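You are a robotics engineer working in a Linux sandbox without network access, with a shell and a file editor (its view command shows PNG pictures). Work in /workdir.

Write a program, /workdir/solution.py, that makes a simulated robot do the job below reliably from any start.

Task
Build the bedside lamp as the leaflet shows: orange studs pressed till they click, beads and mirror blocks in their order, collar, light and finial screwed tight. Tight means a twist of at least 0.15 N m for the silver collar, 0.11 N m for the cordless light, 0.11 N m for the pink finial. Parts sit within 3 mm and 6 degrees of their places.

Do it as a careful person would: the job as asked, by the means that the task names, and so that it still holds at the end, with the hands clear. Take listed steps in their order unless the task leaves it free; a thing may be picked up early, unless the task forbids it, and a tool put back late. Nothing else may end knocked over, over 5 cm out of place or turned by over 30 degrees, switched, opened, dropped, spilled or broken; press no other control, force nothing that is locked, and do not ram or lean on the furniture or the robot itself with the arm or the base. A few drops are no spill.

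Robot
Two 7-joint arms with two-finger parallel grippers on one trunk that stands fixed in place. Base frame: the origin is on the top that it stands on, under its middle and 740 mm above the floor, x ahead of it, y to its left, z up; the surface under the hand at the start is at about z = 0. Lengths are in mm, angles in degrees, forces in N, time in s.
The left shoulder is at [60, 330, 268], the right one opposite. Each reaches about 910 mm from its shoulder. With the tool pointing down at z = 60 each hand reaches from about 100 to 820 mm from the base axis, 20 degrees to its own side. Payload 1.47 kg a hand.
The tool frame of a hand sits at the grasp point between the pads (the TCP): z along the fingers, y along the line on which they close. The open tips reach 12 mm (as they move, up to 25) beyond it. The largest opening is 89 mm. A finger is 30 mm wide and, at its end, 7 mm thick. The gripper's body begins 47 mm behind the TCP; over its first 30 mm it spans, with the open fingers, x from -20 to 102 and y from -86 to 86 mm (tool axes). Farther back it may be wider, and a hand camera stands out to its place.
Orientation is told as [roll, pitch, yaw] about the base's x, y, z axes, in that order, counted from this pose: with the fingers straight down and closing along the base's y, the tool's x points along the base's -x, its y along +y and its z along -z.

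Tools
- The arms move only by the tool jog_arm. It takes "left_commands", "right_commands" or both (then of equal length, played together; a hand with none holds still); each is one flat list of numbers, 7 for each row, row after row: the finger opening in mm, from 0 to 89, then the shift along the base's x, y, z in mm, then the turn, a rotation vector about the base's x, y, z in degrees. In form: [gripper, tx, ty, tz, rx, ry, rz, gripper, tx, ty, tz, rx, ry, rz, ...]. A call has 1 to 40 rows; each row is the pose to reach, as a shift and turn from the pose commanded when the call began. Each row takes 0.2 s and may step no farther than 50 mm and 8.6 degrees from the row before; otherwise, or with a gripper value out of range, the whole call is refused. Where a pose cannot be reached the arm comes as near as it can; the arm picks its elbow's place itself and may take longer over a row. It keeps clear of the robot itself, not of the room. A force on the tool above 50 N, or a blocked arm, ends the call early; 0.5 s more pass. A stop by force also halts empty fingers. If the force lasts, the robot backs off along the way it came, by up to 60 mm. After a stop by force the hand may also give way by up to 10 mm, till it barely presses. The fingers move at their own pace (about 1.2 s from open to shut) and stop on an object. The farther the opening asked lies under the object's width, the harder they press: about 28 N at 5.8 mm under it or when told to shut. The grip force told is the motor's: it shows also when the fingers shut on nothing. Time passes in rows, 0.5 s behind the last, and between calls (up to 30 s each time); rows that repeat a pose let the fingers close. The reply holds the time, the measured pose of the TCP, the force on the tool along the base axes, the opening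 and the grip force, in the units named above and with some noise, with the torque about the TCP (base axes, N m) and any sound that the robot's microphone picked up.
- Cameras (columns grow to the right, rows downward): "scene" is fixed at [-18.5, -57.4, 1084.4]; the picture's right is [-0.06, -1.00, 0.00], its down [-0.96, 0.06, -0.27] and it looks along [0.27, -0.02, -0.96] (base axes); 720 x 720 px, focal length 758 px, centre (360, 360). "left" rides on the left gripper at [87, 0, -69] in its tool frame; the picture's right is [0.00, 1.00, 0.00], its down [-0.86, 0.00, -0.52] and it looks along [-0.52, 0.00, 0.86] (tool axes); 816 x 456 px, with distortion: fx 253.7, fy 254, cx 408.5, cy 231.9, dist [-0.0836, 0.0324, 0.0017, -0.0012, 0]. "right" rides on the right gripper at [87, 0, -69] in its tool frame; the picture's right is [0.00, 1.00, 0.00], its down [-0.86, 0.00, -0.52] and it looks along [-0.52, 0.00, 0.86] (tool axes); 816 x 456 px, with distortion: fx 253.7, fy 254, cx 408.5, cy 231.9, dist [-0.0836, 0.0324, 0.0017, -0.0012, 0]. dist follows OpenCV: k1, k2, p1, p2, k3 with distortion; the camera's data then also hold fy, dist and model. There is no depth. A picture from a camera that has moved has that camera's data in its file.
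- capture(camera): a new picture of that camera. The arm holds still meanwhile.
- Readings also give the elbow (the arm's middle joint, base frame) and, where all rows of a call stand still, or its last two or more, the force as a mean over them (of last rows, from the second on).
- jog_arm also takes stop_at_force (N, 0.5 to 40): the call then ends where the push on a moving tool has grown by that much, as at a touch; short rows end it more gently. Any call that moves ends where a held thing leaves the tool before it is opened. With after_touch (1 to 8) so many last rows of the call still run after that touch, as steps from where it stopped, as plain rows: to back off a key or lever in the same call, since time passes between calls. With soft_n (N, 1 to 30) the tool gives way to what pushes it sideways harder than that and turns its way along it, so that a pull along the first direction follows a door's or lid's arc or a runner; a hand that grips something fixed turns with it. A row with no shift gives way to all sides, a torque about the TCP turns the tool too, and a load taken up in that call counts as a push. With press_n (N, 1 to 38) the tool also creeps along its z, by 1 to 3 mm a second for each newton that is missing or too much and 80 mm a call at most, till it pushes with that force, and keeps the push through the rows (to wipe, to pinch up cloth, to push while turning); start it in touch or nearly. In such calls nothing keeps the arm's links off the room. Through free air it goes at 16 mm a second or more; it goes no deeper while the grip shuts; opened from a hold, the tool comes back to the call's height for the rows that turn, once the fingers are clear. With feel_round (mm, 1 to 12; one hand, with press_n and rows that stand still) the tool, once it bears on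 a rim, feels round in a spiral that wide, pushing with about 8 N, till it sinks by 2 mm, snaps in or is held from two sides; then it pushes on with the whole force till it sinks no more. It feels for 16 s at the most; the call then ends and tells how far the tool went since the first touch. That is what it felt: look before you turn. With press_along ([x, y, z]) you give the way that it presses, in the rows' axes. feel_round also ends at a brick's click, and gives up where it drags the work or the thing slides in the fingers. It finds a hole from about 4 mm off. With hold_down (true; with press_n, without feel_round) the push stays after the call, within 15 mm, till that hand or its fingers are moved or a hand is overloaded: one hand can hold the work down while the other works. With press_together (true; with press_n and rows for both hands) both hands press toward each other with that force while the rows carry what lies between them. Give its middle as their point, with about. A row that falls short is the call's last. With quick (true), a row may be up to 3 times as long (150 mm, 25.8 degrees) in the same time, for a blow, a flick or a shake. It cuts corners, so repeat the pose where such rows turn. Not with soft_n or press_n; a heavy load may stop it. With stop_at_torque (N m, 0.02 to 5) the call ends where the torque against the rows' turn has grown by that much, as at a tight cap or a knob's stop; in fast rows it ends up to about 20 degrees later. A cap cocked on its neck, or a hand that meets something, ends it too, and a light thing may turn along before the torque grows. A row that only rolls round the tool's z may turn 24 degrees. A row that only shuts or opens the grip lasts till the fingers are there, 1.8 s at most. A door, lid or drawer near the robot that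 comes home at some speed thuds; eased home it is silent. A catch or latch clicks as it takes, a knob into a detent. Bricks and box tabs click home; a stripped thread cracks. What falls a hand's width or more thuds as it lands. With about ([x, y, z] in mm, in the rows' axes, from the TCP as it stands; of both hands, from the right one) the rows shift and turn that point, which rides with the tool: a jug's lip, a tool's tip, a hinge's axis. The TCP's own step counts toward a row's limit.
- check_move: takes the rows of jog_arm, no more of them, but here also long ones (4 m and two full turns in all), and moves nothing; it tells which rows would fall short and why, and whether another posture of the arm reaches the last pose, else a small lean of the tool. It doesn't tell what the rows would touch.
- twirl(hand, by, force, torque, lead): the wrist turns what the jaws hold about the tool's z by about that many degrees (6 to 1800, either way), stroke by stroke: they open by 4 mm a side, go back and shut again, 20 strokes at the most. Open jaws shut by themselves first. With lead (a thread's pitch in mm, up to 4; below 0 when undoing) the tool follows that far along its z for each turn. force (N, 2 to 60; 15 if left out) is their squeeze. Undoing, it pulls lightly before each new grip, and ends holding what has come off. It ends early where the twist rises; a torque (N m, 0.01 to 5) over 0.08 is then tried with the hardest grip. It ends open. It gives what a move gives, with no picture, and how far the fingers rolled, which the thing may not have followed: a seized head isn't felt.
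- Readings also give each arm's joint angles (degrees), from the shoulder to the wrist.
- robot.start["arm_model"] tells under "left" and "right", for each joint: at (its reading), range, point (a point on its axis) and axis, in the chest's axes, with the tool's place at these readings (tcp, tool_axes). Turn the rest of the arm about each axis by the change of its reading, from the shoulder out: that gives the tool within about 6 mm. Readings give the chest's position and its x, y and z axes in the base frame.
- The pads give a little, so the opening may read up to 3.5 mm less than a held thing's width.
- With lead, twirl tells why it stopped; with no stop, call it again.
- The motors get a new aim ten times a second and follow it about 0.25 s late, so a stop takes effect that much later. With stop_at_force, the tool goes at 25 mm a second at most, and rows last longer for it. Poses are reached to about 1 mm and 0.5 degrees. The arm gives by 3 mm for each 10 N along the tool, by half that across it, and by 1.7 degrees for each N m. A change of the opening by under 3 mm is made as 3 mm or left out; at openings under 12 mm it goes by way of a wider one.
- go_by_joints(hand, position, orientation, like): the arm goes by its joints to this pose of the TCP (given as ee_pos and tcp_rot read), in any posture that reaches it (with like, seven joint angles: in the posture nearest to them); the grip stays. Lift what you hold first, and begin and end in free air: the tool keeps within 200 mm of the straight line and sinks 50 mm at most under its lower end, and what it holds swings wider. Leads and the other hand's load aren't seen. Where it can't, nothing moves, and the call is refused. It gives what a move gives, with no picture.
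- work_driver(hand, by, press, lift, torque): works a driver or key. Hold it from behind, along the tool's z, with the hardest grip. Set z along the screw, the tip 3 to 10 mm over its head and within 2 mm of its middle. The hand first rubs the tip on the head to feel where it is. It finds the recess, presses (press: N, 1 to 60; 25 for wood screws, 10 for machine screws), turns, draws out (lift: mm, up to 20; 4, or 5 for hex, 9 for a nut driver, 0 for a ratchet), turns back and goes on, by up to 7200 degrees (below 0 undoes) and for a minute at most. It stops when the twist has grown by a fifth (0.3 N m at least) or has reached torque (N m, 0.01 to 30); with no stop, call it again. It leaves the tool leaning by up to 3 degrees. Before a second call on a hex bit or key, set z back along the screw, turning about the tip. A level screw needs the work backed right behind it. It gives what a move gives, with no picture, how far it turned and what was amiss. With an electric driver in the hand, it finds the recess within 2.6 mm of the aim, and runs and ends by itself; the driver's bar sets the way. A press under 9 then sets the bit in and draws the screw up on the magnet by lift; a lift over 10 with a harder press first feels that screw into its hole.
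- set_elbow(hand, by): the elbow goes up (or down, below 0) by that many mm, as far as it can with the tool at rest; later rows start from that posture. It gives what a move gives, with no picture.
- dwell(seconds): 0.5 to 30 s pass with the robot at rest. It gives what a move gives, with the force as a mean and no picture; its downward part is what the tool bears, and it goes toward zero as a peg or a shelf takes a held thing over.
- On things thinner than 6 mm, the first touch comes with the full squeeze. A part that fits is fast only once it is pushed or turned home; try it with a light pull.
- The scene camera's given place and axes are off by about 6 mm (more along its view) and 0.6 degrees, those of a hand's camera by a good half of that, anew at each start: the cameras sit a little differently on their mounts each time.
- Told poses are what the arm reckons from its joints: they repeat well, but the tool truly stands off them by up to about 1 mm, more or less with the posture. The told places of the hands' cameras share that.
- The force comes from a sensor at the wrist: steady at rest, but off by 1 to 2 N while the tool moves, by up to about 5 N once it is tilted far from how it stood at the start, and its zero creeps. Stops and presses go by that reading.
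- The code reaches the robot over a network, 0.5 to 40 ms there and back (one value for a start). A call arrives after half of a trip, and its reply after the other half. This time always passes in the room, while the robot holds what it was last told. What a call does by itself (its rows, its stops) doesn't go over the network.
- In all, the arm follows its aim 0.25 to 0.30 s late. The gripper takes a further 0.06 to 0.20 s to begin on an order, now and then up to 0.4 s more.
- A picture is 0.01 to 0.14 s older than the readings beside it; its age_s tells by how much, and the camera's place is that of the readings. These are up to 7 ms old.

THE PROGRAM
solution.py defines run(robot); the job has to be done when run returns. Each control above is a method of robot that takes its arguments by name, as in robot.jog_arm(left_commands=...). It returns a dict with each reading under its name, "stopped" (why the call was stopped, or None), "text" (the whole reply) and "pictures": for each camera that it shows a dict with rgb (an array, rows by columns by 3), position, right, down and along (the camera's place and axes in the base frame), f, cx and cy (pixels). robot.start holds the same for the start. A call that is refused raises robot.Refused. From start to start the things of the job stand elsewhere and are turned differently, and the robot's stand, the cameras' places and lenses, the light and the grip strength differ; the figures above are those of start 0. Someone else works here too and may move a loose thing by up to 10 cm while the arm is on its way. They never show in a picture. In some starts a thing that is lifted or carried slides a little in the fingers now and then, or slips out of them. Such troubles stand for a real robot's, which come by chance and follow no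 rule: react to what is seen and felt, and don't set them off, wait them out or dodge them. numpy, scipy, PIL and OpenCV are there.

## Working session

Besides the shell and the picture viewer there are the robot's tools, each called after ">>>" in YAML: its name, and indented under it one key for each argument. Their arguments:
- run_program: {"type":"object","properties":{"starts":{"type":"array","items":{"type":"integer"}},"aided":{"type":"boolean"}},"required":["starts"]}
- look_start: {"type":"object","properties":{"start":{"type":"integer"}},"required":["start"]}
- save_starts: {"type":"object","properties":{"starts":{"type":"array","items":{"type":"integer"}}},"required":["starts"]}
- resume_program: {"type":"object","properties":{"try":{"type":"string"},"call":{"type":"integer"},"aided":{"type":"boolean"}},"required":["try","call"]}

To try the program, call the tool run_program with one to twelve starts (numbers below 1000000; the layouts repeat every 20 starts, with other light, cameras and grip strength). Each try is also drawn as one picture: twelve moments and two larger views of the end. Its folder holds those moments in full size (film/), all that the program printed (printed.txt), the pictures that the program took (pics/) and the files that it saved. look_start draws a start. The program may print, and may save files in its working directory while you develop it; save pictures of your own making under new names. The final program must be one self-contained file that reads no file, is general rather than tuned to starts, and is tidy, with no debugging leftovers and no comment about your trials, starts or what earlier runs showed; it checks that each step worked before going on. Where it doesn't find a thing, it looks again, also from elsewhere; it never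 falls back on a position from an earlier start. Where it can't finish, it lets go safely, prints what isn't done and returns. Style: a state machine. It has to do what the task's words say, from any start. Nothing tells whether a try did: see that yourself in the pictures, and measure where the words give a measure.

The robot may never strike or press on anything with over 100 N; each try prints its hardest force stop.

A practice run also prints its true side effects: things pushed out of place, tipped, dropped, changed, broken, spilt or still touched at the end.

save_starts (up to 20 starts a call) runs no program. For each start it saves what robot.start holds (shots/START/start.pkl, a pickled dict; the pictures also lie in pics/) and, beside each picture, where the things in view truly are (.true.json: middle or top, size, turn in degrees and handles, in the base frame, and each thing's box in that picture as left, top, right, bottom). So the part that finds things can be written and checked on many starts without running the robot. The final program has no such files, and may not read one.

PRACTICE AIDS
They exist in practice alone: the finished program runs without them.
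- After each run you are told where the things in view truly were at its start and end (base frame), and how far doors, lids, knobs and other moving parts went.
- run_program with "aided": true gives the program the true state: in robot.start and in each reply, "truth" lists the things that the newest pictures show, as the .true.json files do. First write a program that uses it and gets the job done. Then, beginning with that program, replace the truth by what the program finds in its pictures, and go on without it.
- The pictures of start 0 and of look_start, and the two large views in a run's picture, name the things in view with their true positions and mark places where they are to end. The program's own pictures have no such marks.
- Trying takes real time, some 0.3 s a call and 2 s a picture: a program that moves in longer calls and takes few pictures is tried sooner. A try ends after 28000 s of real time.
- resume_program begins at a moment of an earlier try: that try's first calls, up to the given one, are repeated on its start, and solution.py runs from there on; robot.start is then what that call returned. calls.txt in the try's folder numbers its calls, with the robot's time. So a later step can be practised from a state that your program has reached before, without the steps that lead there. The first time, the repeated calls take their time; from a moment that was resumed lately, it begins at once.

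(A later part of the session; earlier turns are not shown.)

```bash
cd /workdir
for s in 42 43 44; do echo "=== $s"; awk '/STATE [a-z_]+ 14 /{p=1} p' runs/018_start$s/trace.txt | awk '/STATE carry/{p=1} p' | cut -c1-230 | head -60; done
```

```text
=== 42
STATE carry 14 sb 0 t 4944 1376
      . l go_by  [395.5 -31.8 315.4] [  0   0 132] F [0 0 0] w 24.0 [40  3  8 99  0 78  0]   
    in hand #147 pink finial score 0.32 -> 0.30 seen [-0.5 -0.8] true [ 0.3 -0.5  0.8] tilt (0, 0)
    lamp #147 lamp shade [394.9 -30.7 168.6] tilt 0 yaw 155 score 0.55 [-0.4  0.2  0. ] err [-1.1  0.3 -0.4] true tilt 0 yaw -54.0 [169.0, 251.0]
      . l jog_a {'stop_at_force': 8} [395.1 -28.4 293.2] [  0   0 132] F [0 0 0] w 24.0    
STATE start_thread 14 sb 0 t 4956 1380
      . l jog_a {'stop_at_force': 5} [394.8 -30.6 284.6] [  0   0 132] F [-1  0  1] w 24.0  row 9 (left hand): the force on the tool changed by as much as was asked; the commanded pose now lies on the row's line  
    left 6.4
      . l jog_a {'press_n': 8, 'feel_round': 3} [396.3 -30.9 284.9] [  0   0 132] F [-6 -1 10] w 23.6    [' [1.7, -0.3, 0.4]']
      . l jog_a  [395.8 -30.5 284.8] [  0   0 132] F [-5 -1  5] w 23.6    
      . l jog_a  [395.3 -30.3 284.6] [  0   0 132] F [-4 -1  3] w 23.6    
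      . l jog_a  [395.2 -30.4 284.5] [  0   0 132] F [-2 -2  2] w 23.6    
    left 6.3
SETBACK the pink finial did not find its thread
STATE recover 14 sb 1 t 5237 1402
      . l jog_a {'stop_at_force': 4} [395.3 -30.2 284.6] [  0   0 132] F [0 1 1] w 23.6  row 6 (left hand): the force on the tool changed by as much as was asked; the commanded pose now lies on the row's line  
    pull True
STATE let_go 14 sb 1 t 5256 1404
      . l jog_a  [395.3 -30.2 284.5] [  0   0 132] F [0 1 0] w 36.8    
STATE check 14 sb 1 t 5263 1405
      . l jog_a  [394.7 -29.8 328.5] [  0   0 132] F [0 1 0] w 36.8    
    lamp #148 lamp shade [395.1 -28.6 168.6] tilt 0 yaw 155 score 0.46 [0.2 2.1 0. ] err [-0.9  2.4 -0.4] true tilt 0 yaw -52.0 [169.0, 251.0]
    check #148 pink finial [395.1 -28.6 256.8] tilt 0 yaw 67 score 0.43 high 6.2 askew -0.0 err [-0.9  2.4 -0.2] true tilt 0 yaw -36.0 [257.0, 278.0]
      . l go_by  [395.6 -28.4 358.2] [   0    0 -100] F [0 0 0] w 36.8 [ 39   3   8  93   0  85 127]   
      . l jog_a  [395.3 -28.3 358.5] [   0    0 -100] F [-1  0  0] w 88.4    
    check #149 pink finial [395.1 -28.6 257.5] tilt 0 yaw 66 score 0.37 high 6.9 askew -0.3 err [-0.9  2.4  0.5] true tilt 0 yaw -36.0 [257.0, 278.0]
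      . l go_by  [364.3 -28.4 353.1] [  0 -20   0] F [0 1 1] w 88.4 [  54  -11    3  113  -18   68 -118]   
      . l jog_a  [364.5 -28.2 353.1] [  0 -20   0] F [0 1 0] w 88.4    
    check #150 pink finial [395.1 -28.6 257.5] tilt 0 yaw 67 score 0.31 high 6.9 askew -0.2 err [-0.9  2.4  0.5] true tilt 0 yaw -36.0 [257.0, 278.0]
SETBACK the pink finial does not show in its place
STATE search 14 sb 2 t 5294 1418
      . l go_by  [ 337.1 -129.5  331.8] [  0 -20  60] F [0 0 1] w 88.4 [ 66  23   0  70 -16  99 -55]   
      . l jog_a  [355.5 -96.7 225.5] [  0 -20  60] F [0 1 1] w 88.4    
      . l jog_a  [ 335.9 -130.1  332.3] [  0 -20  60] F [0 0 1] w 88.4    
      . l go_by  [485.2  47.5 331.6] [   0  -20 -140] F [-1  0  0] w 88.4 [27 13 -2 85 18 91 64]   
      . l jog_a  [455.1  21.5 225.8] [   0  -20 -140] F [-1  0  0] w 88.4    
      . l jog_a  [485.   46.3 332.3] [   0  -20 -140] F [-1  0  0] w 88.4    
      . l go_by  [285.2  11.8 331.5] [  0 -20 -20] F [0 1 0] w 88.4 [  58  -30    3  133  -13   62 -135]   
      . l jog_a  [321.5  -1.  226.4] [  0 -20 -20] F [0 1 1] w 88.4    
STATE choose 14 sb 2 t 5344 1436
STATE check 14 sb 2 t 5344 1436
      . l jog_a  [284.9  11.7 331.3] [  0 -20 -20] F [0 1 1] w 88.4    
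      . l go_by  [395.6 -28.1 358.4] [  0   0 180] F [0 1 0] w 88.4 [42  3  4 92  0 85 47]   
      . l jog_a  [394.7 -29.1 358.2] [  0   0 180] F [0 1 1] w 88.4    
    lamp #154 lamp shade [394.9 -30.8 168.6] tilt 0 yaw 157 score 0.55 [-0.2 -2.2  0. ] err [-1.1  0.2 -0.4] true tilt 0 yaw -52.0 [169.0, 251.0]
    check #154 pink finial [394.9 -30.8 256.7] tilt 0 yaw 67 score 0.41 high 6.1 askew 0.1 err [-1.1  0.2 -0.3] true tilt 0 yaw -36.0 [257.0, 278.0]
      . l go_by  [477.4 377.3 401.7] [  -1    0 -155] F [0 0 0] w 88.4 [ -8 -10   2  99   0  91  19]   
      . l go_by  [229.5 629.5 430.2] [   0    0 -130] F [0 1 0] w 88.4 [-62 -22   2 106   0  97 -11]   
      . r go_by  [ 455.4 -394.6  397.2] [   0    0 -115] F [ 0  1 -1] w 37.6 [-10 -14   0 103   0  90 -75]   
      . r go_by  [395.5 -31.3 357.9] [0 0 0] F [ 0  1 -1] w 37.6 [  39   -6    2  102    0   84 -138]   
      . r jog_a  [394.9 -31.  358.8] [0 0 0] F [0 1 0] w 88.8    
    check #155 pink finial [394.9 -30.8 257.6] tilt 0 yaw 67 score 0.53 high 7.0 askew 0.0 err [-1.1  0.2  0.6] true tilt 0 yaw -36.0 [257.0, 278.0]
      . r go_by  [390.2 -61.9 353. ] [  0 -20  80] F [ 0  1 -1] w 88.8 [ 33 -22  -1 123  16  66 127]   
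      . r jog_a  [389.1 -61.  352.7] [  0 -20  80] F [ 0  1 -1] w 88.8    
    check #156 pink finial [394.9 -30.8 257.8] tilt 0 yaw 67 score 0.45 high 7.2 askew -0.0 err [-1.1  0.2  0.8] true tilt 0 yaw -36.0 [257.0, 278.0]
STATE take_hold 14 sb 2 t 5399 1462
      . r go_by  [395.1 -31.2 327.8] [  0   0 -90] F [0 1 0] w 88.8 [ 44  -6  -2 107   0  79 -48]   
      . r jog_a  [395.  -31.  323.7] [  0   0 -90] F [0 1 0] w 37.2    
      . r jog_a {'stop_at_force': 10} [394.7 -29.9 278.4] [  0   0 -90] F [0 1 0] w 36.8    
      . r jog_a  [395.4 -30.1 278.5] [  0   0 -90] F [3 1 0] w 23.6    
=== 43
STATE carry 14 sb 0 t 4999 1312
      . r go_by  [392.2  14.2 315.7] [   0    0 -133] F [0 0 0] w 24.0 [ 42   0   5 103   0  78  -1]   
    in hand #140 pink finial score 0.45 -> 0.63 seen [ 0.2 -0.4] true [ 0.7 -0.7  0.3] tilt (0, 0)
    lamp #140 lamp shade [391.8  13.2 168.6] tilt 0 yaw 12 score 0.67 [ 0.1 -0.7  0. ] err [-0.2 -0.8 -0.4] true tilt 0 yaw 42.0 [169.0, 251.0]
      . r jog_a {'stop_at_force': 8} [391.9  15.4 294.3] [   0    0 -133] F [0 0 0] w 24.0    
STATE start_thread 14 sb 0 t 5015 1317
      . r jog_a {'stop_at_force': 5} [392.3  14.4 285.4] [   0    0 -133] F [0 0 1] w 24.0  row 12 (right hand): the force on the tool changed by as much as was asked; the commanded pose now lies on the row's li  
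    left 6.4
      . r jog_a {'press_n': 8, 'feel_round': 3} [391.9  17.1 285.5] [   0    0 -134] F [-2 -6 11] w 24.0    [' [-0.5, 2.5, 0.3]']
      . r jog_a  [391.9  15.9 285.3] [   0    0 -133] F [ 0 -4  6] w 24.0    
      . r jog_a  [392.   15.4 285.2] [   0    0 -133] F [ 1 -4  4] w 24.0    
      . r jog_a  [392.2  14.8 285.2] [   0    0 -133] F [ 1 -3  2] w 24.0    
    left 6.2
SETBACK the pink finial did not find its thread
STATE recover 14 sb 1 t 5212 1340
      . r jog_a {'stop_at_force': 4} [392.   14.5 285.1] [   0    0 -133] F [ 1 -1  1] w 24.0  row 5 (right hand): the force on the tool changed by as much as was asked; the commanded pose now lies on the row's lin  
    pull True
STATE let_go 14 sb 1 t 5226 1341
      . r jog_a  [390.4  16.  285. ] [   0    0 -133] F [0 0 0] w 37.1    
STATE check 14 sb 1 t 5231 1343
      . r jog_a  [390.3  16.  328.2] [   0    0 -133] F [0 0 0] w 37.1    
    lamp #141 lamp shade [391.5  13.1 168.6] tilt 0 yaw 12 score 0.64 [-0.4 -0.1  0. ] err [-0.5 -0.9 -0.4] true tilt 0 yaw 42.0 [169.0, 251.0]
    check #141 pink finial [391.5  13.1 252.9] tilt 0 yaw 12 score 0.45 high 2.3 askew 0.4 err [-0.5 -0.9 -4.1] true tilt 0 yaw 5.0 [257.0, 278.0]
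STATE take_hold 14 sb 1 t 5235 1344
      . r go_by  [392.   13.1 327.5] [   0    0 -165] F [0 0 0] w 37.1 [ 39   0   7 101   0  79  31]   
      . r jog_a  [390.7  12.8 323.6] [   0    0 -165] F [0 0 0] w 37.1    
      . r jog_a {'stop_at_force': 10} [391.3  13.6 277.9] [   0    0 -165] F [0 0 0] w 37.1    
      . r jog_a  [391.3  13.6 278. ] [   0    0 -165] F [0 0 1] w 23.7    
STATE screw 14 sb 1 t 5259 1353
      . r twirl {'by': 720, 'force': 25, 'torque': 0.16, 'lead': np.float64(0.0)} [391.8  13.7 277.2] [  -1    0 -165] F [0 0 0] w 35.5    
    rolled 720.0 6
      . r twirl {'by': 720, 'force': 25, 'torque': 0.16, 'lead': np.float64(0.0)} [391.9  13.9 275.1] [   0    1 -132] F [0 0 0] w 36.0  the twist at the wrist rose to the torque asked for  
    rolled 662.0 7
      . r jog_a  [391.9  13.9 275.1] [   0    1 -132] F [0 0 0] w 36.0    
STATE check 14 sb 1 t 5928 1464
      . r jog_a  [391.8  13.8 328.2] [   0    1 -132] F [0 0 0] w 36.0    
    lamp #142 lamp shade [391.4  13.3 168.6] tilt 0 yaw 11 score 0.50 [-0.1  0.1  0. ] err [-0.6 -0.7 -0.4] true tilt 0 yaw -38.0 [169.0, 251.0]
    check #142 pink finial [391.4  13.3 251.9] tilt 0 yaw 11 score 0.63 high 1.3 askew -0.1 err [-0.6 -0.7 -1.1] true tilt 0 yaw 31.0 [253.0, 274.0]
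STATE choose 15 sb 0 t 5931 1466
STATE give_up 15 sb 0 t 5931 1466
      . r go_by  [ 472.4 -379.7  384. ] [  2   0 179] F [0 0 0] w 36.0 [-16 -11   9 103   0  88  -6]   
      . r go_by  [ 231.  -630.   429.2] [  0   0 130] F [0 0 0] w 36.0 [-62 -22   1 105   0  97 -11]   
=== 44
STATE carry 14 sb 0 t 3976 1124
      . l go_by  [316.7 -76.8 315.7] [  0   0 122] F [0 0 0] w 24.0 [ 52   0   6 102   0  77   0]   
    in hand #119 pink finial score 0.44 -> 0.47 seen [-0.9 -0.6] true [-0.7 -1.1 -0.3] tilt (1, 1)
    lamp #119 lamp shade [316.  -76.3 168.6] tilt 0 yaw 138 score 0.61 [-1.   0.1  0. ] err [-1.  -0.3 -0.4] true tilt 0 yaw -72.0 [169.0, 251.0]
      . l jog_a {'stop_at_force': 8} [317.1 -74.8 293.6] [  0   0 122] F [0 0 0] w 24.0    
STATE start_thread 14 sb 0 t 3990 1127
      . l jog_a {'stop_at_force': 5} [316.3 -76.4 284.6] [  0   0 122] F [0 0 0] w 24.0  row 13 (left hand): the force on the tool changed by as much as was asked; the commanded pose now lies on the row's lin  
    left 6.0
      . l jog_a {'press_n': 8, 'feel_round': 3} [316.7 -74.5 284.8] [  0   1 121] F [ 1 -5  7] w 23.6    [' [0.3, 1.9, 0.1]']
      . l jog_a  [316.4 -75.4 284.5] [  0   0 122] F [ 1 -5  6] w 23.6    
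      . l jog_a  [316.5 -75.  284.5] [  0   0 122] F [ 1 -5  4] w 23.6    
      . l jog_a  [316.4 -75.6 284.4] [  0   0 122] F [ 1 -4  2] w 23.6    
      . l jog_a  [316.4 -75.8 284.4] [  0   0 122] F [ 1 -4  1] w 23.6    
      . l jog_a  [316.5 -75.9 284.4] [  0   0 122] F [-1 -3  0] w 23.6    
    left 5.8
SETBACK the pink finial did not find its thread
STATE recover 14 sb 1 t 4184 1152
      . l jog_a {'stop_at_force': 4} [316.5 -75.9 284.4] [  0   0 122] F [ 0 -2  0] w 23.6  row 6 (left hand): the force on the tool changed by as much as was asked; the commanded pose now lies on the row's line  
    pull True
STATE let_go 14 sb 1 t 4198 1154
      . l jog_a  [316.5 -75.9 284.4] [  0   0 122] F [0 0 0] w 36.9    
STATE check 14 sb 1 t 4201 1155
      . l jog_a  [316.3 -75.7 327.9] [  0   0 122] F [0 0 0] w 36.9    
    lamp #120 lamp shade [316.1 -76.6 168.6] tilt 0 yaw 137 score 0.61 [ 0.1 -0.3  0. ] err [-0.9  0.4 -0.4] true tilt 0 yaw -72.0 [169.0, 251.0]
    check #120 pink finial [316.1 -76.6 252.6] tilt 0 yaw 77 score 0.32 high 2.0 askew -0.4 err [-0.9 -0.6 -4.4] true tilt 0 yaw 154.0 [257.0, 278.0]
STATE take_hold 14 sb 1 t 4204 1156
      . l go_by  [316.1 -76.  327.6] [  0   0 150] F [0 0 0] w 36.9 [ 49   0   8 101   0  79  28]   
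      . l jog_a  [316.6 -76.7 323.2] [  0   0 150] F [0 0 0] w 36.9    
      . l jog_a {'stop_at_force': 10} [316.3 -76.4 278.1] [  0   0 150] F [0 0 0] w 36.9    
      . l jog_a  [316.4 -76.3 279.2] [  0   0 150] F [1 2 0] w 24.0    
STATE screw 14 sb 1 t 4233 1166
      . l twirl {'by': 720, 'force': 25, 'torque': 0.16, 'lead': np.float64(0.0)} [316.3 -76.6 277.4] [  1   0 -30] F [0 0 0] w 36.9    
    rolled 720.0 5
      . l twirl {'by': 720, 'force': 25, 'torque': 0.16, 'lead': np.float64(0.0)} [316.8 -76.6 275.1] [  0   0 -30] F [0 0 0] w 36.9    
    rolled 720.0 5
      . l twirl {'by': 720, 'force': 25, 'torque': 0.16, 'lead': np.float64(0.0)} [316.9 -75.9 274.3] [ 0  1 28] F [0 0 0] w 36.0  the twist at the wrist rose to the torque asked for  
    rolled 668.0 6
      . l jog_a  [316.9 -75.9 274.3] [ 0  1 28] F [0 0 0] w 36.0    
STATE check 14 sb 1 t 5222 1325
      . l jog_a  [317.1 -76.  328.2] [ 0  1 28] F [0 0 0] w 36.0    
    lamp #121 lamp shade [317.5 -76.1 168.6] tilt 0 yaw 138 score 0.48 [1.5 0.5 0. ] err [ 0.5 -0.1 -0.4] true tilt 0 yaw 138.0 [169.0, 251.0]
    check #121 pink finial [317.5 -76.1 249.1] tilt 0 yaw 77 score 0.42 high -1.5 askew -0.2 err [ 0.5 -0.1 -1.9] true tilt 0 yaw 164.0 [251.0, 272.0]
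STATE choose 15 sb 0 t 5226 1326
STATE finish 15 sb 0 t 5226 1326
      . l go_by  [476.9 336.3 383.3] [ -1  -2 129] F [1 0 0] w 36.0 [-16 -11  14 103   0  88 -52]   
      . l go_by  [231.3 629.4 430.1] [   0    0 -130] F [0 0 0] w 36.0 [-62 -22   1 105   1  97 -11]   
```

```bash
cd /workdir; for s in 42 43 44 46 49 50 51 53 56 58 59; do echo "=== $s"; awk '/STATE [a-z_]+ 14 /{p=1} p' runs/018_start$s/trace.txt | grep -E "twirl|rolled|left [0-9]|check #|lamp #" | sed -E 's/np.float64//; s/.force.: 25, //; s/the twist at the wrist rose to the torque asked for/TIGHT/; s/true tilt/T/; s/score.*err/err/; s/tilt 0 yaw//'| cut -c1-150 | tail -11 ; done
```

```text
=== 42
    check #156 pink finial [394.9 -30.8 257.8]  67 err [-1.1  0.2  0.8] T 0 yaw -36.0 [257.0, 278.0]
      . r twirl {'by': 720, 'torque': 0.16, 'lead': (0.8)} [396.2 -31.3 276.6] [ 0  0 90] F [ 0  1 -1] w 35.6    
    rolled 720.0 5
      . r twirl {'by': 720, 'torque': 0.16, 'lead': (0.0)} [396.  -31.2 275.2] [ 0  0 90] F [0 0 0] w 35.6    
    rolled 720.0 5
      . r twirl {'by': 720, 'torque': 0.16, 'lead': (0.0)} [396.2 -31.5 275.4] [ 0  1 87] F [ 0  1 -1] w 35.2    
    rolled 720.0 7
      . r twirl {'by': 720, 'torque': 0.16, 'lead': (0.0)} [396.5 -31.1 275.5] [   0    0 -164] F [0 1 0] w 34.8  TIGHT  
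    rolled 63.0 3
    lamp #157 lamp shade [394.3 -32.3 168.6]  153 err [-1.7 -1.3 -0.4] T 0 yaw 67.0 [169.0, 251.0]
    check #157 pink finial [394.3 -32.3 249.3]  67 err [-1.7 -1.3 -1.7] T 0 yaw -97.0 [251.0, 272.0]
=== 43
    lamp #140 lamp shade [391.8  13.2 168.6]  12 err [-0.2 -0.8 -0.4] T 0 yaw 42.0 [169.0, 251.0]
    left 6.4
    left 6.2
    lamp #141 lamp shade [391.5  13.1 168.6]  12 err [-0.5 -0.9 -0.4] T 0 yaw 42.0 [169.0, 251.0]
    check #141 pink finial [391.5  13.1 252.9]  12 err [-0.5 -0.9 -4.1] T 0 yaw 5.0 [257.0, 278.0]
      . r twirl {'by': 720, 'torque': 0.16, 'lead': (0.0)} [391.8  13.7 277.2] [  -1    0 -165] F [0 0 0] w 35.5    
    rolled 720.0 6
      . r twirl {'by': 720, 'torque': 0.16, 'lead': (0.0)} [391.9  13.9 275.1] [   0    1 -132] F [0 0 0] w 36.0  TIGHT  
    rolled 662.0 7
    lamp #142 lamp shade [391.4  13.3 168.6]  11 err [-0.6 -0.7 -0.4] T 0 yaw -38.0 [169.0, 251.0]
    check #142 pink finial [391.4  13.3 251.9]  11 err [-0.6 -0.7 -1.1] T 0 yaw 31.0 [253.0, 274.0]
=== 44
    left 5.8
    lamp #120 lamp shade [316.1 -76.6 168.6]  137 err [-0.9  0.4 -0.4] T 0 yaw -72.0 [169.0, 251.0]
    check #120 pink finial [316.1 -76.6 252.6]  77 err [-0.9 -0.6 -4.4] T 0 yaw 154.0 [257.0, 278.0]
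      . l twirl {'by': 720, 'torque': 0.16, 'lead': (0.0)} [316.3 -76.6 277.4] [  1   0 -30] F [0 0 0] w 36.9    
    rolled 720.0 5
      . l twirl {'by': 720, 'torque': 0.16, 'lead': (0.0)} [316.8 -76.6 275.1] [  0   0 -30] F [0 0 0] w 36.9    
    rolled 720.0 5
      . l twirl {'by': 720, 'torque': 0.16, 'lead': (0.0)} [316.9 -75.9 274.3] [ 0  1 28] F [0 0 0] w 36.0  TIGHT  
    rolled 668.0 6
    lamp #121 lamp shade [317.5 -76.1 168.6]  138 err [ 0.5 -0.1 -0.4] T 0 yaw 138.0 [169.0, 251.0]
    check #121 pink finial [317.5 -76.1 249.1]  77 err [ 0.5 -0.1 -1.9] T 0 yaw 164.0 [251.0, 272.0]
=== 46
    check #164 pink finial [ 260.7 -102.7  254.9]  -2 err [ 0.7 -0.7 -2.1] T 0 yaw 128.0 [257.0, 278.0]
      . r twirl {'by': 720, 'torque': 0.16, 'lead': (0.0)} [ 260.2 -103.1  277.3] [ -1   0 120] F [-1  0  0] w 35.6    
    rolled 720.0 5
      . r twirl {'by': 720, 'torque': 0.16, 'lead': (0.0)} [ 260.  -103.3  276.2] [ -1   0 119] F [-1  0  0] w 36.3    
    rolled 720.0 6
      . r twirl {'by': 720, 'torque': 0.16, 'lead': (0.0)} [ 259.9 -103.3  275.3] [  0   0 119] F [-1  0  0] w 36.3    
    rolled 720.0 6
      . r twirl {'by': 720, 'torque': 0.16, 'lead': (0.0)} [ 259.9 -103.2  275.2] [  0   0 109] F [-1  0  0] w 35.2  TIGHT  
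    rolled 2.0 2
    lamp #165 lamp shade [ 260.  -102.9  168.6]  57 err [-1.   0.1 -0.4] T 0 yaw -37.0 [169.0, 251.0]
    check #165 pink finial [ 260.  -102.9  252.1]  -2 err [-0.   0.1  1.1] T 0 yaw 124.0 [251.0, 272.0]
=== 49
    check #132 pink finial [305.2 -79.  253. ]  79 err [-0.8  0.  -4. ] T 0 yaw 179.0 [257.0, 278.0]
      . r twirl {'by': 720, 'torque': 0.16, 'lead': (0.8)} [305.4 -79.2 277.2] [ 0  0 59] F [ 0  0 -1] w 35.1    
    rolled 720.0 5
      . r twirl {'by': 720, 'torque': 0.16, 'lead': (0.0)} [306.1 -79.  275.1] [  1   0 136] F [ 0  1 -1] w 35.1    
    rolled 638.0 6
      . r twirl {'by': 720, 'torque': 0.16, 'lead': (0.0)} [305.7 -78.6 275.3] [  1   0 129] F [ 0  1 -1] w 34.8    
    rolled 720.0 7
      . r twirl {'by': 720, 'torque': 0.16, 'lead': (0.0)} [305.5 -78.1 275.4] [  1   0 133] F [ 0  0 -1] w 35.1  TIGHT  
    rolled 41.0 2
    lamp #133 lamp shade [304.9 -76.7 168.6]  79 err [-1.1  1.3 -0.4] T 0 yaw -151.0 [169.0, 251.0]
    check #133 pink finial [304.9 -76.7 248.7]  80 err [-1.1  2.3 -2.3] T 0 yaw -174.0 [251.0, 272.0]
=== 50
    left 5.7
    lamp #156 lamp shade [271.5  36.7 168.6]  103 err [ 0.5  1.7 -0.4] T 0 yaw 136.0 [169.0, 251.0]
    check #156 pink finial [271.5  36.7 252.2]  78 err [ 0.5  1.7 -4.8] T 0 yaw -18.0 [257.0, 278.0]
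      . l twirl {'by': 720, 'torque': 0.16, 'lead': (0.8)} [270.8  35.7 277.5] [0 0 0] F [0 0 0] w 34.7    
    rolled 720.0 5
      . l twirl {'by': 720, 'torque': 0.16, 'lead': (0.0)} [270.1  35.9 276. ] [ 0  0 -1] F [0 0 0] w 34.7    
    rolled 720.0 6
      . l twirl {'by': 720, 'torque': 0.16, 'lead': (0.0)} [269.7  36.8 275.2] [ 1  0 67] F [0 0 0] w 34.4  TIGHT  
    rolled 677.0 7
    lamp #157 lamp shade [269.9  38.5 168.6]  103 err [ 0.9  1.5 -0.4] T 0 yaw 132.0 [169.0, 251.0]
    check #157 pink finial [269.9  38.5 249.3]  78 err [ 0.9  1.5 -1.7] T 0 yaw -10.0 [251.0, 272.0]
=== 51
    lamp #146 lamp shade [313.3  32.3 168.6]  32 err [ 0.3  2.3 -0.4] T 0 yaw 63.0 [169.0, 251.0]
    left 7.3
    left 5.1
      . l twirl {'by': 720, 'torque': 0.16, 'lead': (0.8)} [314.5  29.5 282.2] [  1   0 102] F [ 0  0 -1] w 35.6    
    rolled 720.0 6
      . l twirl {'by': 720, 'torque': 0.16, 'lead': (0.8)} [314.5  29.5 280.3] [  2   0 102] F [ 0  0 -1] w 36.4    
    rolled 720.0 6
      . l twirl {'by': 720, 'torque': 0.16, 'lead': (0.8)} [314.3  30.1 277.7] [  1  -1 109] F [ 0  0 -1] w 35.3  TIGHT  
    rolled 673.0 7
    lamp #147 lamp shade [314.3  30.6 168.6]  31 err [-0.7  0.6 -0.4] T 0 yaw 61.0 [169.0, 251.0]
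    check #147 pink finial [314.3  30.6 251.1]  2 err [0.3 0.6 0.1] T 0 yaw -52.0 [251.0, 272.0]
=== 53
    left 6.1
    lamp #145 lamp shade [315.5  90.2 168.6]  94 err [-0.5  0.2 -0.4] T 0 yaw 5.0 [169.0, 251.0]
    check #145 pink finial [315.5  90.2 253.2]  28 err [-0.5  0.2 -3.8] T 0 yaw 140.0 [257.0, 278.0]
      . l twirl {'by': 720, 'torque': 0.16, 'lead': (0.8)} [315.8  90.1 276.8] [0 0 0] F [0 0 0] w 36.0    
    rolled 720.0 5
      . l twirl {'by': 720, 'torque': 0.16, 'lead': (0.0)} [315.4  90.1 275.4] [0 0 0] F [0 0 0] w 36.0    
    rolled 720.0 6
      . l twirl {'by': 720, 'torque': 0.16, 'lead': (0.0)} [315.6  89.9 275.3] [ 0 -1 58] F [ 0  0 -1] w 36.0  TIGHT  
    rolled 676.0 7
    lamp #146 lamp shade [315.8  90.8 168.6]  92 err [-0.2  0.8 -0.4] T 0 yaw -47.0 [169.0, 251.0]
    check #146 pink finial [315.8  90.8 250.7]  28 err [-0.2  0.8 -0.3] T 0 yaw 138.0 [251.0, 272.0]
=== 56
    left 6.2
    lamp #142 lamp shade [397.3 131.  168.6]  83 err [ 0.3  1.  -0.4] T 0 yaw -127.0 [169.0, 251.0]
    check #142 pink finial [397.3 131.  253. ]  23 err [ 0.3  1.  -4. ] T 0 yaw 37.0 [257.0, 278.0]
      . l twirl {'by': 720, 'torque': 0.16, 'lead': (0.0)} [397.5 130.6 277.8] [  0   1 150] F [0 0 0] w 34.9    
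    rolled 720.0 6
      . l twirl {'by': 720, 'torque': 0.16, 'lead': (0.0)} [396.9 130.5 275.9] [  0   1 149] F [0 0 0] w 34.9    
    rolled 720.0 6
      . l twirl {'by': 720, 'torque': 0.16, 'lead': (0.0)} [397.3 130.4 276.3] [  0   2 152] F [0 0 0] w 34.9  TIGHT  
    rolled 701.0 9
    lamp #143 lamp shade [396.7 130.2 168.6]  83 err [-0.3  0.2 -0.4] T 0 yaw 55.0 [169.0, 251.0]
    check #143 pink finial [396.7 130.2 250.6]  23 err [-0.3  0.2 -0.4] T 0 yaw 38.0 [251.0, 272.0]
=== 58
    lamp #157 lamp shade [351.5 -91.3 168.6]  36 err [-0.5  0.7 -0.4] T 0 yaw -53.0 [169.0, 251.0]
    left 6.2
    left 6.0
    lamp #164 lamp shade [351.3 -91.2 168.6]  35 err [-0.7 -0.2 -0.4] T 0 yaw -54.0 [169.0, 251.0]
    left 6.2
    left 6.1
    lamp #165 lamp shade [351.1 -91.2 168.6]  37 err [-0.9 -0.2 -0.4] T 0 yaw -52.0 [169.0, 251.0]
    check #165 pink finial [351.1 -91.2 257.8]  7 err [-0.9 -0.2  0.8] T 0 yaw -44.0 [257.0, 278.0]
    check #166 pink finial [351.1 -91.2 257.8]  7 err [-0.9 -0.2  0.8] T 0 yaw -44.0 [257.0, 278.0]
    check #167 pink finial [351.1 -91.2 258. ]  7 err [-0.9 -0.2  1. ] T 0 yaw -44.0 [257.0, 278.0]
=== 59
    left 6.1
    lamp #131 lamp shade [355.6  92.1 168.6]  137 err [-0.4  0.1 -0.4] T 0 yaw -72.0 [169.0, 251.0]
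    check #131 pink finial [355.6  92.1 252.6]  77 err [-0.4  0.1 -4.4] T 0 yaw 31.0 [257.0, 278.0]
      . l twirl {'by': 720, 'torque': 0.16, 'lead': (0.8)} [356.   91.9 276.3] [ -1  -1 135] F [0 0 0] w 35.2    
    rolled 720.0 6
      . l twirl {'by': 720, 'torque': 0.16, 'lead': (0.0)} [356.2  92.4 275.2] [ -1  -1 135] F [0 0 0] w 34.7    
    rolled 720.0 6
      . l twirl {'by': 720, 'torque': 0.16, 'lead': (0.0)} [357.   91.7 275.3] [ -1  -1 136] F [0 0 0] w 34.7  TIGHT  
    rolled 701.0 7
    lamp #132 lamp shade [356.1  93.2 168.6]  136 err [-0.9  1.2 -0.4] T 0 yaw 155.0 [169.0, 251.0]
    check #132 pink finial [356.1  93.2 251.1]  77 err [-0.9  1.2  0.1] T 0 yaw 22.0 [251.0, 272.0]
```

```bash
cd /workdir; ls runs/018_start43 runs/018_start43/film; cat runs/018_start43/printed.txt | tail -20
```

```text
runs/018_start43:
calls.txt
film
film.png
pics
printed.txt
solution.py
trace.txt
views.pks

runs/018_start43/film:
00_0s.png
01_40s.png
02_75s.png
03_165s.png
04_239s.png
05_330s.png
06_466s.png
07_645s.png
08_838s.png
09_1045s.png
10_1242s.png
11_1470s.png
Step 15: the pink finial did not find its thread.
TIME CAP
Not done: taking the hands clear.
real time 5939 pictures 143
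```

```bash
cd /workdir; for s in 45 59; do echo "=== $s"; awk '/STATE [a-z_]+ 13 /{p=1} /STATE [a-z_]+ 14 /{p=0} p' runs/018_start$s/trace.txt | awk '/STATE pick/{p=1} p' | sed -E 's/the force on the tool changed.*/TOUCH/; s/true tilt/T/' | cut -c1-200 | head -64; done
```

```text
=== 45
STATE pick 13 sb 0 t 4130 1180
      . r jog_a  [ 360.5 -240.9  312.6] [  0   0 -20] F [0 1 0] w 88.4    
      . r go_by  [ 361.2 -241.   312.8] [   0    0 -165] F [0 0 0] w 88.4 [ 15 -32   1 132   1  80   1]   
      . r jog_a  [ 360.6 -241.7  155.3] [   0    0 -165] F [0 0 0] w 38.0    
   grip [ 0.   0.  20.4] [ 0.  0. -1.] opening 38.0 cost 1.4
    hover #132 lamp shade [ 360.4 -241.2   10. ] tilt 0 yaw 112 score 0.78 [-0.6  0.1  0. ] err [-0.6 -0.2 -0. ] T 0 yaw -97.0 [10.0, 92.0]
      . r jog_a {'stop_at_force': 10} [ 361.  -241.4  109.6] [   0    0 -165] F [0 1 0] w 38.0    
      . r jog_a  [ 361.  -241.5  109.6] [   0    0 -165] F [0 1 0] w 22.0    
    in hand #133 lamp shade score 0.78 -> 0.68 seen [ 0.  -0.2] true [ 0.6 -0.5  0. ] tilt (0, 0)
      . r jog_a  [ 360.9 -241.2  387.2] [   0    0 -165] F [ 0  0 -1] w 22.0    
STATE carry 13 sb 0 t 4163 1196
      . r go_by  [322.2  42.  388.4] [   0    0 -124] F [ 0  0 -1] w 22.0 [51 -3  3 94  0 89 -2]   
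    in hand #134 lamp shade score 0.68 -> 0.36 seen [ 0.4 -0. ] true [ 0.6 -0.2  2.8] tilt (0, 0)
    lamp #134 cordless light [322.8  42.6 184.6] tilt 0 yaw 3 score 0.49 [1.5 0.7 0. ] err [0.8 0.6 0.1] T 0 yaw -32.0 [185.0, 258.0]
      . r jog_a {'stop_at_force': 8} [322.8  44.  313.8] [   0    0 -123] F [0 1 0] w 22.0    
    in hand #135 lamp shade score 0.68 -> 0.37 seen [ 0.4 -0. ] true [-0.  -0.5  3.2] tilt (0, 0)
    lamp #135 cordless light [322.7  42.8 184.6] tilt 0 yaw 2 score 0.53 [-0.1  0.1  0. ] err [0.7 0.8 0.1] T 0 yaw -32.0 [185.0, 258.0]
      . r jog_a {'stop_at_force': 8} [323.1  43.3 293.5] [   0    0 -123] F [0 1 0] w 22.0    
STATE slide_on 13 sb 0 t 4190 1205
      . r jog_a {'stop_at_force': 4} [323.1  43.  289.6] [   0    0 -123] F [0 0 0] w 22.0  row 6 (right hand): TOUCH
      . r jog_a {'press_n': 8, 'feel_round': 4} [322.5  43.2 283.4] [   0    0 -124] F [0 0 0] w 22.0  row 5 (right hand): it sank and bears again, or is held from two sides; the commanded pose is now
    left 15.2 lowest 0.0
SETBACK the lamp shade did not slide on
STATE recover 13 sb 1 t 4217 1209
      . r jog_a {'stop_at_force': 4} [322.4  42.9 287.8] [   0    0 -124] F [ 0  0 -1] w 22.0    
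    pull False
      . r jog_a  [322.4  42.9 287.7] [   0    0 -124] F [ 0  1 -1] w 22.0    
      . r jog_a  [322.1  42.9 387.3] [   0    0 -124] F [ 0  0 -1] w 22.0    
STATE choose 13 sb 1 t 4237 1213
STATE carry 13 sb 1 t 4237 1213
      . r go_by  [323.1  42.7 387.2] [  0   0 177] F [ 0  1 -1] w 22.0 [47 -3  7 94  0 89 58]   
    in hand #136 lamp shade score 0.68 -> 0.36 seen [0.5 0.1] true [-0.4  0.1  2.6] tilt (0, 0)
    lamp #136 cordless light [323.2  42.6 184.6] tilt 0 yaw 3 score 0.52 [ 0.5 -0.2  0. ] err [1.2 0.6 0.1] T 0 yaw -32.0 [185.0, 258.0]
      . r jog_a {'stop_at_force': 8} [324.   42.  352.7] [  0   0 176] F [0 0 0] w 0.0  row 1 (right hand): the held thing left the tool; the commanded pose is now the measured one  
SETBACK the lamp shade slipped out of the fingers
STATE recover 13 sb 2 t 4254 1217
      . r jog_a  [323.9  41.9 352.8] [  0   0 176] F [0 0 0] w 0.0    
STATE choose 13 sb 2 t 4256 1218
STATE check 13 sb 2 t 4256 1218
    lamp #137 cordless light [322.8  41.7 184.6] tilt 0 yaw 3 score 0.34 [-0.3 -0.9  0. ] err [ 0.8 -0.3  0.1] T 0 yaw -32.0 [185.0, 258.0]
    check #137 lamp shade [322.8  41.7 173.6] tilt 0 yaw 120 score 0.16 high 5.0 askew 25.7 err [-8.2 10.7 20.6] T 52 yaw -137.0 [100.0, 289.0]
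      . r go_by  [ 462.7 -349.5  396. ] [  0   0 153] F [0 1 0] w 0.0 [ -6 -13   3 103   0  90  24]   
      . r go_by  [ 229.5 -630.2  430. ] [  0   0 130] F [0 0 0] w 0.0 [-62 -22   1 105   0  97 -11]   
      . l go_by  [429.3 372.4 378.4] [  0   0 125] F [0 0 0] w 45.6 [ -7 -20   1 112   0  88 -62]   
      . l go_by  [322.2  41.7 324.4] [ 0  0 20] F [0 0 0] w 45.6 [  47  -17    1  119    0   78 -112]   
      . l jog_a  [323.8  41.4 323.8] [ 0  0 20] F [0 0 0] w 88.4    
    check #138 lamp shade [322.8  41.7 167.6] tilt 0 yaw 4 score 0.15 high -1.0 askew 0.3 err [-8.2 10.7 14.6] T 52 yaw -137.0 [100.0, 289.0]
      . l go_by  [327.6  71.8 318.4] [   0  -20 -100] F [0 0 0] w 88.4 [ 36 -29  -2 133  19  68 108]   
      . l jog_a  [329.   72.3 319.5] [   0  -20 -100] F [0 0 0] w 88.4    
    check #139 lamp shade [322.8  41.7 167.1] tilt 0 yaw 4 score 0.14 high -1.5 askew 0.2 err [-8.2 10.7 14.1] T 52 yaw -137.0 [100.0, 289.0]
SETBACK the lamp shade does not show in its place
STATE search 13 sb 3 t 4297 1236
      . l go_by  [408.1 -30.6 316. ] [  0 -20 140] F [0 0 0] w 88.4 [ 44  24   2  69   1 107   6]   
      . l jog_a  [383.   -7.7 226.6] [  0 -20 140] F [0 0 0] w 88.4    
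      . l jog_a  [408.1 -29.1 316.1] [  0 -20 140] F [0 0 0] w 88.4    
      . l go_by  [378.6 138.3 316.3] [   0  -20 -120] F [0 1 0] w 88.4 [ 24 -19  -4 123  18  80  76]   
      . l jog_a  [362.1 109.6 226.1] [   0  -20 -120] F [0 1 0] w 88.4    
      . l jog_a  [378.9 138.9 316.9] [   0  -20 -120] F [ 0  0 -1] w 88.4    
      . l go_by  [218.2   3.4 316.6] [  0 -20  20] F [ 0  0 -1] w 88.4 [ 68 -23   8 126 -17  78 -82]   
      . l jog_a  [248.9  15.  225.8] [  0 -20  20] F [0 0 0] w 88.4    
STATE choose 13 sb 3 t 4340 1253
STATE check 13 sb 3 t 4340 1253
      . l jog_a  [217.4   4.  317.4] [  0 -20  20] F [0 0 0] w 88.4    
      . l go_by  [323.   42.3 324.5] [  0   0 120] F [0 0 0] w 88.4 [ 46 -17   1 119   0  78 -13]   
=== 59
STATE pick 13 sb 0 t 4115 1146
      . r jog_a  [ 427.5 -215.4  316.3] [  0 -20 -80] F [ 0 -1 -1] w 88.8    
      . r go_by  [ 442.6 -296.5  312.4] [  0   0 180] F [-1  0  0] w 88.8 [  2 -18   2 122   1  77   4]   
      . r jog_a  [ 443.  -297.   154.9] [   0    0 -180] F [0 0 0] w 38.1    
   grip [ 0.   0.  20.4] [ 0.  0. -1.] opening 38.0 cost 1.1
    hover #119 lamp shade [ 442.8 -296.4   10. ] tilt 0 yaw 32 score 0.74 [-0.   0.4  0. ] err [-0.2  0.6 -0. ] T 0 yaw -178.0 [10.0, 92.0]
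      . r jog_a {'stop_at_force': 10} [ 442.7 -296.3  110. ] [   0    0 -180] F [0 0 0] w 38.1    
      . r jog_a  [ 442.6 -296.3  109.9] [   0    0 -180] F [ 0 -1 -1] w 23.7    
    in hand #120 lamp shade score 0.74 -> 0.65 seen [-0.3 -0.3] true [0.2 0.6 0. ] tilt (0, 0)
      . r jog_a  [ 442.3 -296.5  387.8] [   0    0 -180] F [ 0 -1 -1] w 23.7    
STATE carry 13 sb 0 t 4148 1160
      . r go_by  [357.3  91.3 388.2] [   0    0 -134] F [-1  0 -1] w 23.7 [54  9  1 79  0 91  9]   
    in hand #121 lamp shade score 0.65 -> 0.56 seen [0.  0.1] true [0.1 0.5 0.3] tilt (0, 0)
    lamp #121 cordless light [357.2  92.9 184.6] tilt 0 yaw 78 score 0.54 [0.2 2.2 0. ] err [0.2 0.9 0.1] T 0 yaw -7.0 [185.0, 258.0]
      . r jog_a {'stop_at_force': 8} [358.9  92.5 315.3] [   0    0 -134] F [ 0  0 -1] w 23.7    
    in hand #122 lamp shade score 0.65 -> 0.56 seen [0.1 0.2] true [0.2 1.  0.4] tilt (0, 0)
    lamp #122 cordless light [356.6  92.4 184.6] tilt 0 yaw 78 score 0.55 [-0.6 -0.5  0. ] err [-0.4  0.4  0.1] T 0 yaw -7.0 [185.0, 258.0]
      . r jog_a {'stop_at_force': 8} [357.7  92.6 293.2] [   0    0 -135] F [ 0  0 -1] w 23.7    
STATE slide_on 13 sb 0 t 4171 1167
      . r jog_a {'stop_at_force': 4} [357.6  92.7 287.6] [   0    0 -135] F [-1 -1  0] w 23.7  row 8 (right hand): TOUCH
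      . r jog_a {'press_n': 8, 'feel_round': 4} [357.3  92.6 280.6] [   0    0 -135] F [ 0 -1  0] w 23.7  row 5 (right hand): it sank and bears again, or is held from two sides; the commanded pose is 
    left 12.1 lowest 0.0
SETBACK the lamp shade did not slide on
STATE recover 13 sb 1 t 4193 1172
      . r jog_a {'stop_at_force': 4} [357.   91.9 285.1] [   0    0 -135] F [ 0  0 -1] w 23.7    
    pull False
      . r jog_a  [357.   91.9 285. ] [   0    0 -135] F [ 0  0 -1] w 23.7    
      . r jog_a  [357.2  92.4 388.1] [   0    0 -135] F [-1 -1 -1] w 23.7    
STATE choose 13 sb 1 t 4204 1176
STATE carry 13 sb 1 t 4204 1176
      . r go_by  [357.2  93.8 387.7] [  0   0 -74] F [ 0  0 -1] w 23.7 [ 48  10   8  79  -2  91 -49]   
    in hand #123 lamp shade score 0.65 -> 0.61 seen [-0.2  0.2] true [ 0.1 -0.3 -0.2] tilt (1, 1)
    lamp #123 cordless light [356.   93.2 184.6] tilt 0 yaw 78 score 0.60 [-0.6  0.8  0. ] err [-1.   1.2  0.1] T 0 yaw -7.0 [185.0, 258.0]
      . r jog_a {'stop_at_force': 8} [355.9  94.3 315.9] [  0   0 -75] F [ 0  0 -1] w 23.7    
    in hand #124 lamp shade score 0.65 -> 0.60 seen [-0.2  0.3] true [ 0.1  0.9 -0. ] tilt (1, 1)
    lamp #124 cordless light [356.1  92.5 184.6] tilt 0 yaw 78 score 0.68 [ 0.  -0.7  0. ] err [-0.9  0.5  0.1] T 0 yaw -7.0 [185.0, 258.0]
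      . r jog_a {'stop_at_force': 8} [357.   93.5 293.2] [  0   0 -75] F [-1  0 -1] w 23.7    
STATE slide_on 13 sb 1 t 4226 1184
      . r jog_a {'stop_at_force': 4} [357.   92.8 286.8] [  0   0 -75] F [-1 -1 -1] w 23.7  row 7 (right hand): TOUCH
      . r jog_a {'press_n': 8, 'feel_round': 4} [355.6  92.1 268.7] [  0   0 -75] F [ 0 -1  0] w 23.7  row 5 (right hand): it sank and bears again, or is held from two sides; the commanded pose is now
    left 0.2 lowest 0.0
STATE let_go 13 sb 1 t 4271 1191
      . r jog_a  [355.6  92.  268.6] [  0   0 -75] F [0 0 0] w 37.6    
STATE check 13 sb 1 t 4276 1192
      . r jog_a  [355.7  91.6 312.8] [  0   0 -75] F [0 0 0] w 38.1    
    lamp #125 cordless light [356.2  92.2 184.6] tilt 0 yaw 77 score 0.48 [ 0.1 -0.3  0. ] err [-0.8  0.2  0.1] T 0 yaw -7.0 [185.0, 258.0]
    check #125 lamp shade [356.2  92.2 168.7] tilt 0 yaw 137 score 0.51 high 0.1 askew -30.2 err [ 0.2  0.2 -0.3] T 0 yaw -73.0 [169.0, 251.0]
```

```bash
cd /workdir; s=45; awk '/STATE [a-z_]+ 5 /{p=1} /STATE [a-z_]+ 6 /{p=0} p' runs/018_start$s/trace.txt | awk '/STATE pick/{p=1} p' | sed -E 's/the force on the tool changed.*/TOUCH/; s/true tilt/T/' | cut -c1-180 | head -90; grep -h "SETBACK" runs/018_start*/trace.txt | sort | uniq -c | sort -rn
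```

```text
STATE pick 5 sb 0 t 1641 518
      . l jog_a  [339.2 173.4 231.8] [0 0 0] F [0 0 0] w 88.8    
      . l go_by  [339.6 173.4 232.6] [  0   0 138] F [0 0 0] w 88.8 [ 28 -30   1 144   1  66 -14]   
      . l jog_a  [339.1 173.9  81.8] [  0   0 138] F [0 0 0] w 42.0    
   grip [0.  0.  7.3] [ 0.  0. -1.] opening 41.9 cost 1.5
    hover #68 mirror block [339.  174.3  10. ] tilt 0 yaw 47 score 0.63 [-0.3  0.6  0. ] err [-0.   0.3  0. ] T 0 yaw -43.0 [10.0, 38.0]
      . l jog_a {'stop_at_force': 10} [338.8 174.3  37.2] [  0   0 138] F [0 0 0] w 42.0    
      . l jog_a  [338.9 174.3  37.3] [  0   0 138] F [0 0 0] w 28.1    
    in hand #69 mirror block score 0.63 -> 0.66 seen [-0.5 -0.1] true [ 0.2  0.2 -0. ] tilt (0, 0)
      . l jog_a  [338.7 174.4 234. ] [  0   0 138] F [0 0 0] w 28.1    
STATE carry 5 sb 0 t 1677 533
      . l go_by  [322.2  41.3 233.8] [ 0  0 95] F [0 1 0] w 28.1 [ 47 -15   1 132   0  63 -38]   
    in hand #70 mirror block score 0.66 -> 0.15 seen [-0.2  0.3] true [1.7 0.4 3.5] tilt (2, 0)
SETBACK the mirror block has slid in the fingers
STATE set_down 5 sb 1 t 1684 534
      . l go_by  [387.4 206.8 234.3] [  0  -5 150] F [0 0 0] w 28.1 [ 21 -19   0 134  -1  70  -8]   
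      . l jog_a  [387.2 205.5  62.6] [  0  -5 150] F [0 0 0] w 28.1    
    in hand #71 mirror block score 0.66 -> 0.12 seen [-2.   0.3] true [ 1.6 -0.2  4.3] tilt (9, 5)
      . l jog_a {'stop_at_force': 4} [387.9 206.1  44.1] [  0  -5 150] F [0 0 1] w 28.1  row 9 (left hand): TOUCH
      . l jog_a  [387.9 206.1  44.1] [  0  -5 150] F [0 0 0] w 42.0    
   set down [387. 207.  24.] tilt 0
      . l jog_a  [387.5 205.7 233.6] [  0  -5 150] F [1 1 0] w 42.0    
STATE choose 5 sb 1 t 1727 548
STATE examine 5 sb 1 t 1727 548
      . l go_by  [387.  206.6 231.8] [  0   0 160] F [0 0 0] w 42.0 [ 20 -23   0 139   0  64   1]   
      . l jog_a  [386.5 207.1 154.7] [  0   0 160] F [0 1 0] w 88.8    
      . l jog_a  [386.  207.4 232.2] [  0   0 160] F [0 0 0] w 88.8    
      . l go_by  [386.7 206.6 232.7] [  0   0 -60] F [1 0 0] w 88.8 [ 19 -24   2 139   0  64 140]   
      . l jog_a  [386.  207.8 124. ] [  0   0 -60] F [1 0 0] w 88.8    
    examine #73 mirror block [385.4 207.6  10. ] tilt 0 yaw 60 score 0.64 [(0, 244), (0, 244), (0, 244), (90, 104), (90, 95)] err [ 0.4 -0.4 -0. ] T 0 yaw -30.0 [10.0, 38.0]
STATE pick 5 sb 1 t 1747 556
      . l jog_a  [386.3 206.9 231.9] [  0   0 -60] F [1 0 0] w 88.8    
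      . l go_by  [385.9 207.7 232.4] [  0   0 151] F [0 0 0] w 88.8 [ 21 -24   0 139   0  64  -9]   
      . l jog_a  [384.7 207.6  82. ] [  0   0 150] F [1 1 0] w 41.6    
   grip [0.  0.  7.3] [ 0.  0. -1.] opening 41.9 cost 1.3
    hover #74 mirror block [384.5 208.1  10. ] tilt 0 yaw 60 score 0.70 [-0.9  0.5  0. ] err [-0.5  0.1 -0. ] T 0 yaw -30.0 [10.0, 38.0]
      . l jog_a {'stop_at_force': 10} [384.6 208.2  37.1] [  0   0 150] F [0 0 0] w 41.6    
      . l jog_a  [384.7 208.2  37.2] [  0   0 150] F [0 0 0] w 28.1    
    in hand #75 mirror block score 0.70 -> 0.57 seen [-0.1  0. ] true [ 0.5  0.  -0. ] tilt (0, 0)
      . l jog_a  [385.3 208.1 233.7] [  0   0 151] F [ 1  0 -1] w 28.1    
STATE carry 5 sb 1 t 1783 570
      . l go_by  [322.3  41.4 233.9] [ 0  0 95] F [0 0 0] w 28.1 [ 47 -15   0 132   0  64 -38]   
    in hand #76 mirror block score 0.57 -> 0.58 seen [-0.3  0.2] true [ 0.5  0.3 -0.3] tilt (0, 0)
    lamp #76 lamp base [322.1  42.2  10. ] tilt 0 yaw 4 score 0.46 [-0.   0.4  0. ] err [0.1 0.2 0.5] T 0 yaw -175.0 [10.0, 177.0]
      . l jog_a {'stop_at_force': 8} [322.4  42.5 211.8] [ 0  0 95] F [0 0 0] w 28.1    
STATE slide_on 5 sb 1 t 1796 574
      . l jog_a {'stop_at_force': 4} [322.7  42.2 191.9] [ 0  0 95] F [0 1 0] w 28.1  row 12 (left hand): TOUCH
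      . l jog_a {'press_n': 8, 'feel_round': 4} [322.4  43.3 130.3] [-1  1 95] F [1 0 0] w 28.1  row 5 (left hand): it sank and bears again, or is held from two sides; the commande
    left 58.1 lowest 59.8
STATE let_go 5 sb 1 t 1844 585
      . l jog_a  [322.4  43.3 130.3] [-1  1 95] F [0 0 0] w 42.0    
STATE check 5 sb 1 t 1850 587
      . l jog_a  [321.8  43.3 233.1] [-1  1 95] F [0 0 0] w 42.0    
    lamp #77 lamp base [322.2  42.7  10. ] tilt 0 yaw 4 score 0.44 [0.1 0.5 0. ] err [0.2 0.7 0.5] T 0 yaw -175.0 [10.0, 177.0]
    check #77 mirror block [322.2  42.7  45.1] tilt 0 yaw 92 score 0.61 high 0.1 askew -2.5 err [-0.8 -0.3  0.1] T 0 yaw -89.0 [45.0, 73.0]
STATE take_hold 5 sb 1 t 1855 588
      . l go_by  [333.6  43.3 236.5] [   0  -40 -175] F [1 0 0] w 42.0 [ 35  11  -4 105  23  98  32]   
      . l jog_a  [332.3  43.9 123. ] [   0  -40 -175] F [1 1 1] w 42.0    
      . l jog_a {'stop_at_force': 10} [333.4  43.7  78. ] [   0  -40 -175] F [1 1 0] w 42.0    
      . l jog_a  [333.4  43.4  78.1] [   0  -40 -175] F [1 0 1] w 28.1    
STATE let_go 5 sb 1 t 1887 601
      . l jog_a  [333.4  43.4  78. ] [   0  -40 -175] F [1 1 0] w 42.0    
STATE check 5 sb 1 t 1893 603
      . l jog_a  [333.   43.8 236.6] [   0  -40 -175] F [1 1 0] w 42.0    
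    lamp #78 lamp base [321.9  41.9  10. ] tilt 0 yaw 4 score 0.47 [-0.3 -0.8  0. ] err [-0.1 -0.1  0.5] T 0 yaw -175.0 [10.0, 177.0]
    check #78 mirror block [321.9  41.9  46.3] tilt 0 yaw 90 score 0.37 high 1.3 askew -4.2 err [-0.1 -1.1  1.3] T 0 yaw -84.0 [45.0, 73.0]
     11 SETBACK the pink finial did not find its thread
      5 SETBACK the orange stud is not where it was
      4 SETBACK the left hand did not get through
      3 SETBACK the pink finial does not show in its place
      2 SETBACK the lamp shade did not slide on
      2 SETBACK the black bead is not where it was
      1 SETBACK the stud did not click
      1 SETBACK the silver collar slipped out of the fingers
      1 SETBACK the silver collar is not where it was
      1 SETBACK the pink finial has slid in the fingers
      1 SETBACK the orange stud has slid in the fingers
      1 SETBACK the mirror block has slid in the fingers
      1 SETBACK the lamp shade slipped out of the fingers
      1 SETBACK the lamp shade is not on the lamp
      1 SETBACK the lamp shade does not show in its place
      1 SETBACK the fingers did not close on the black bead
```

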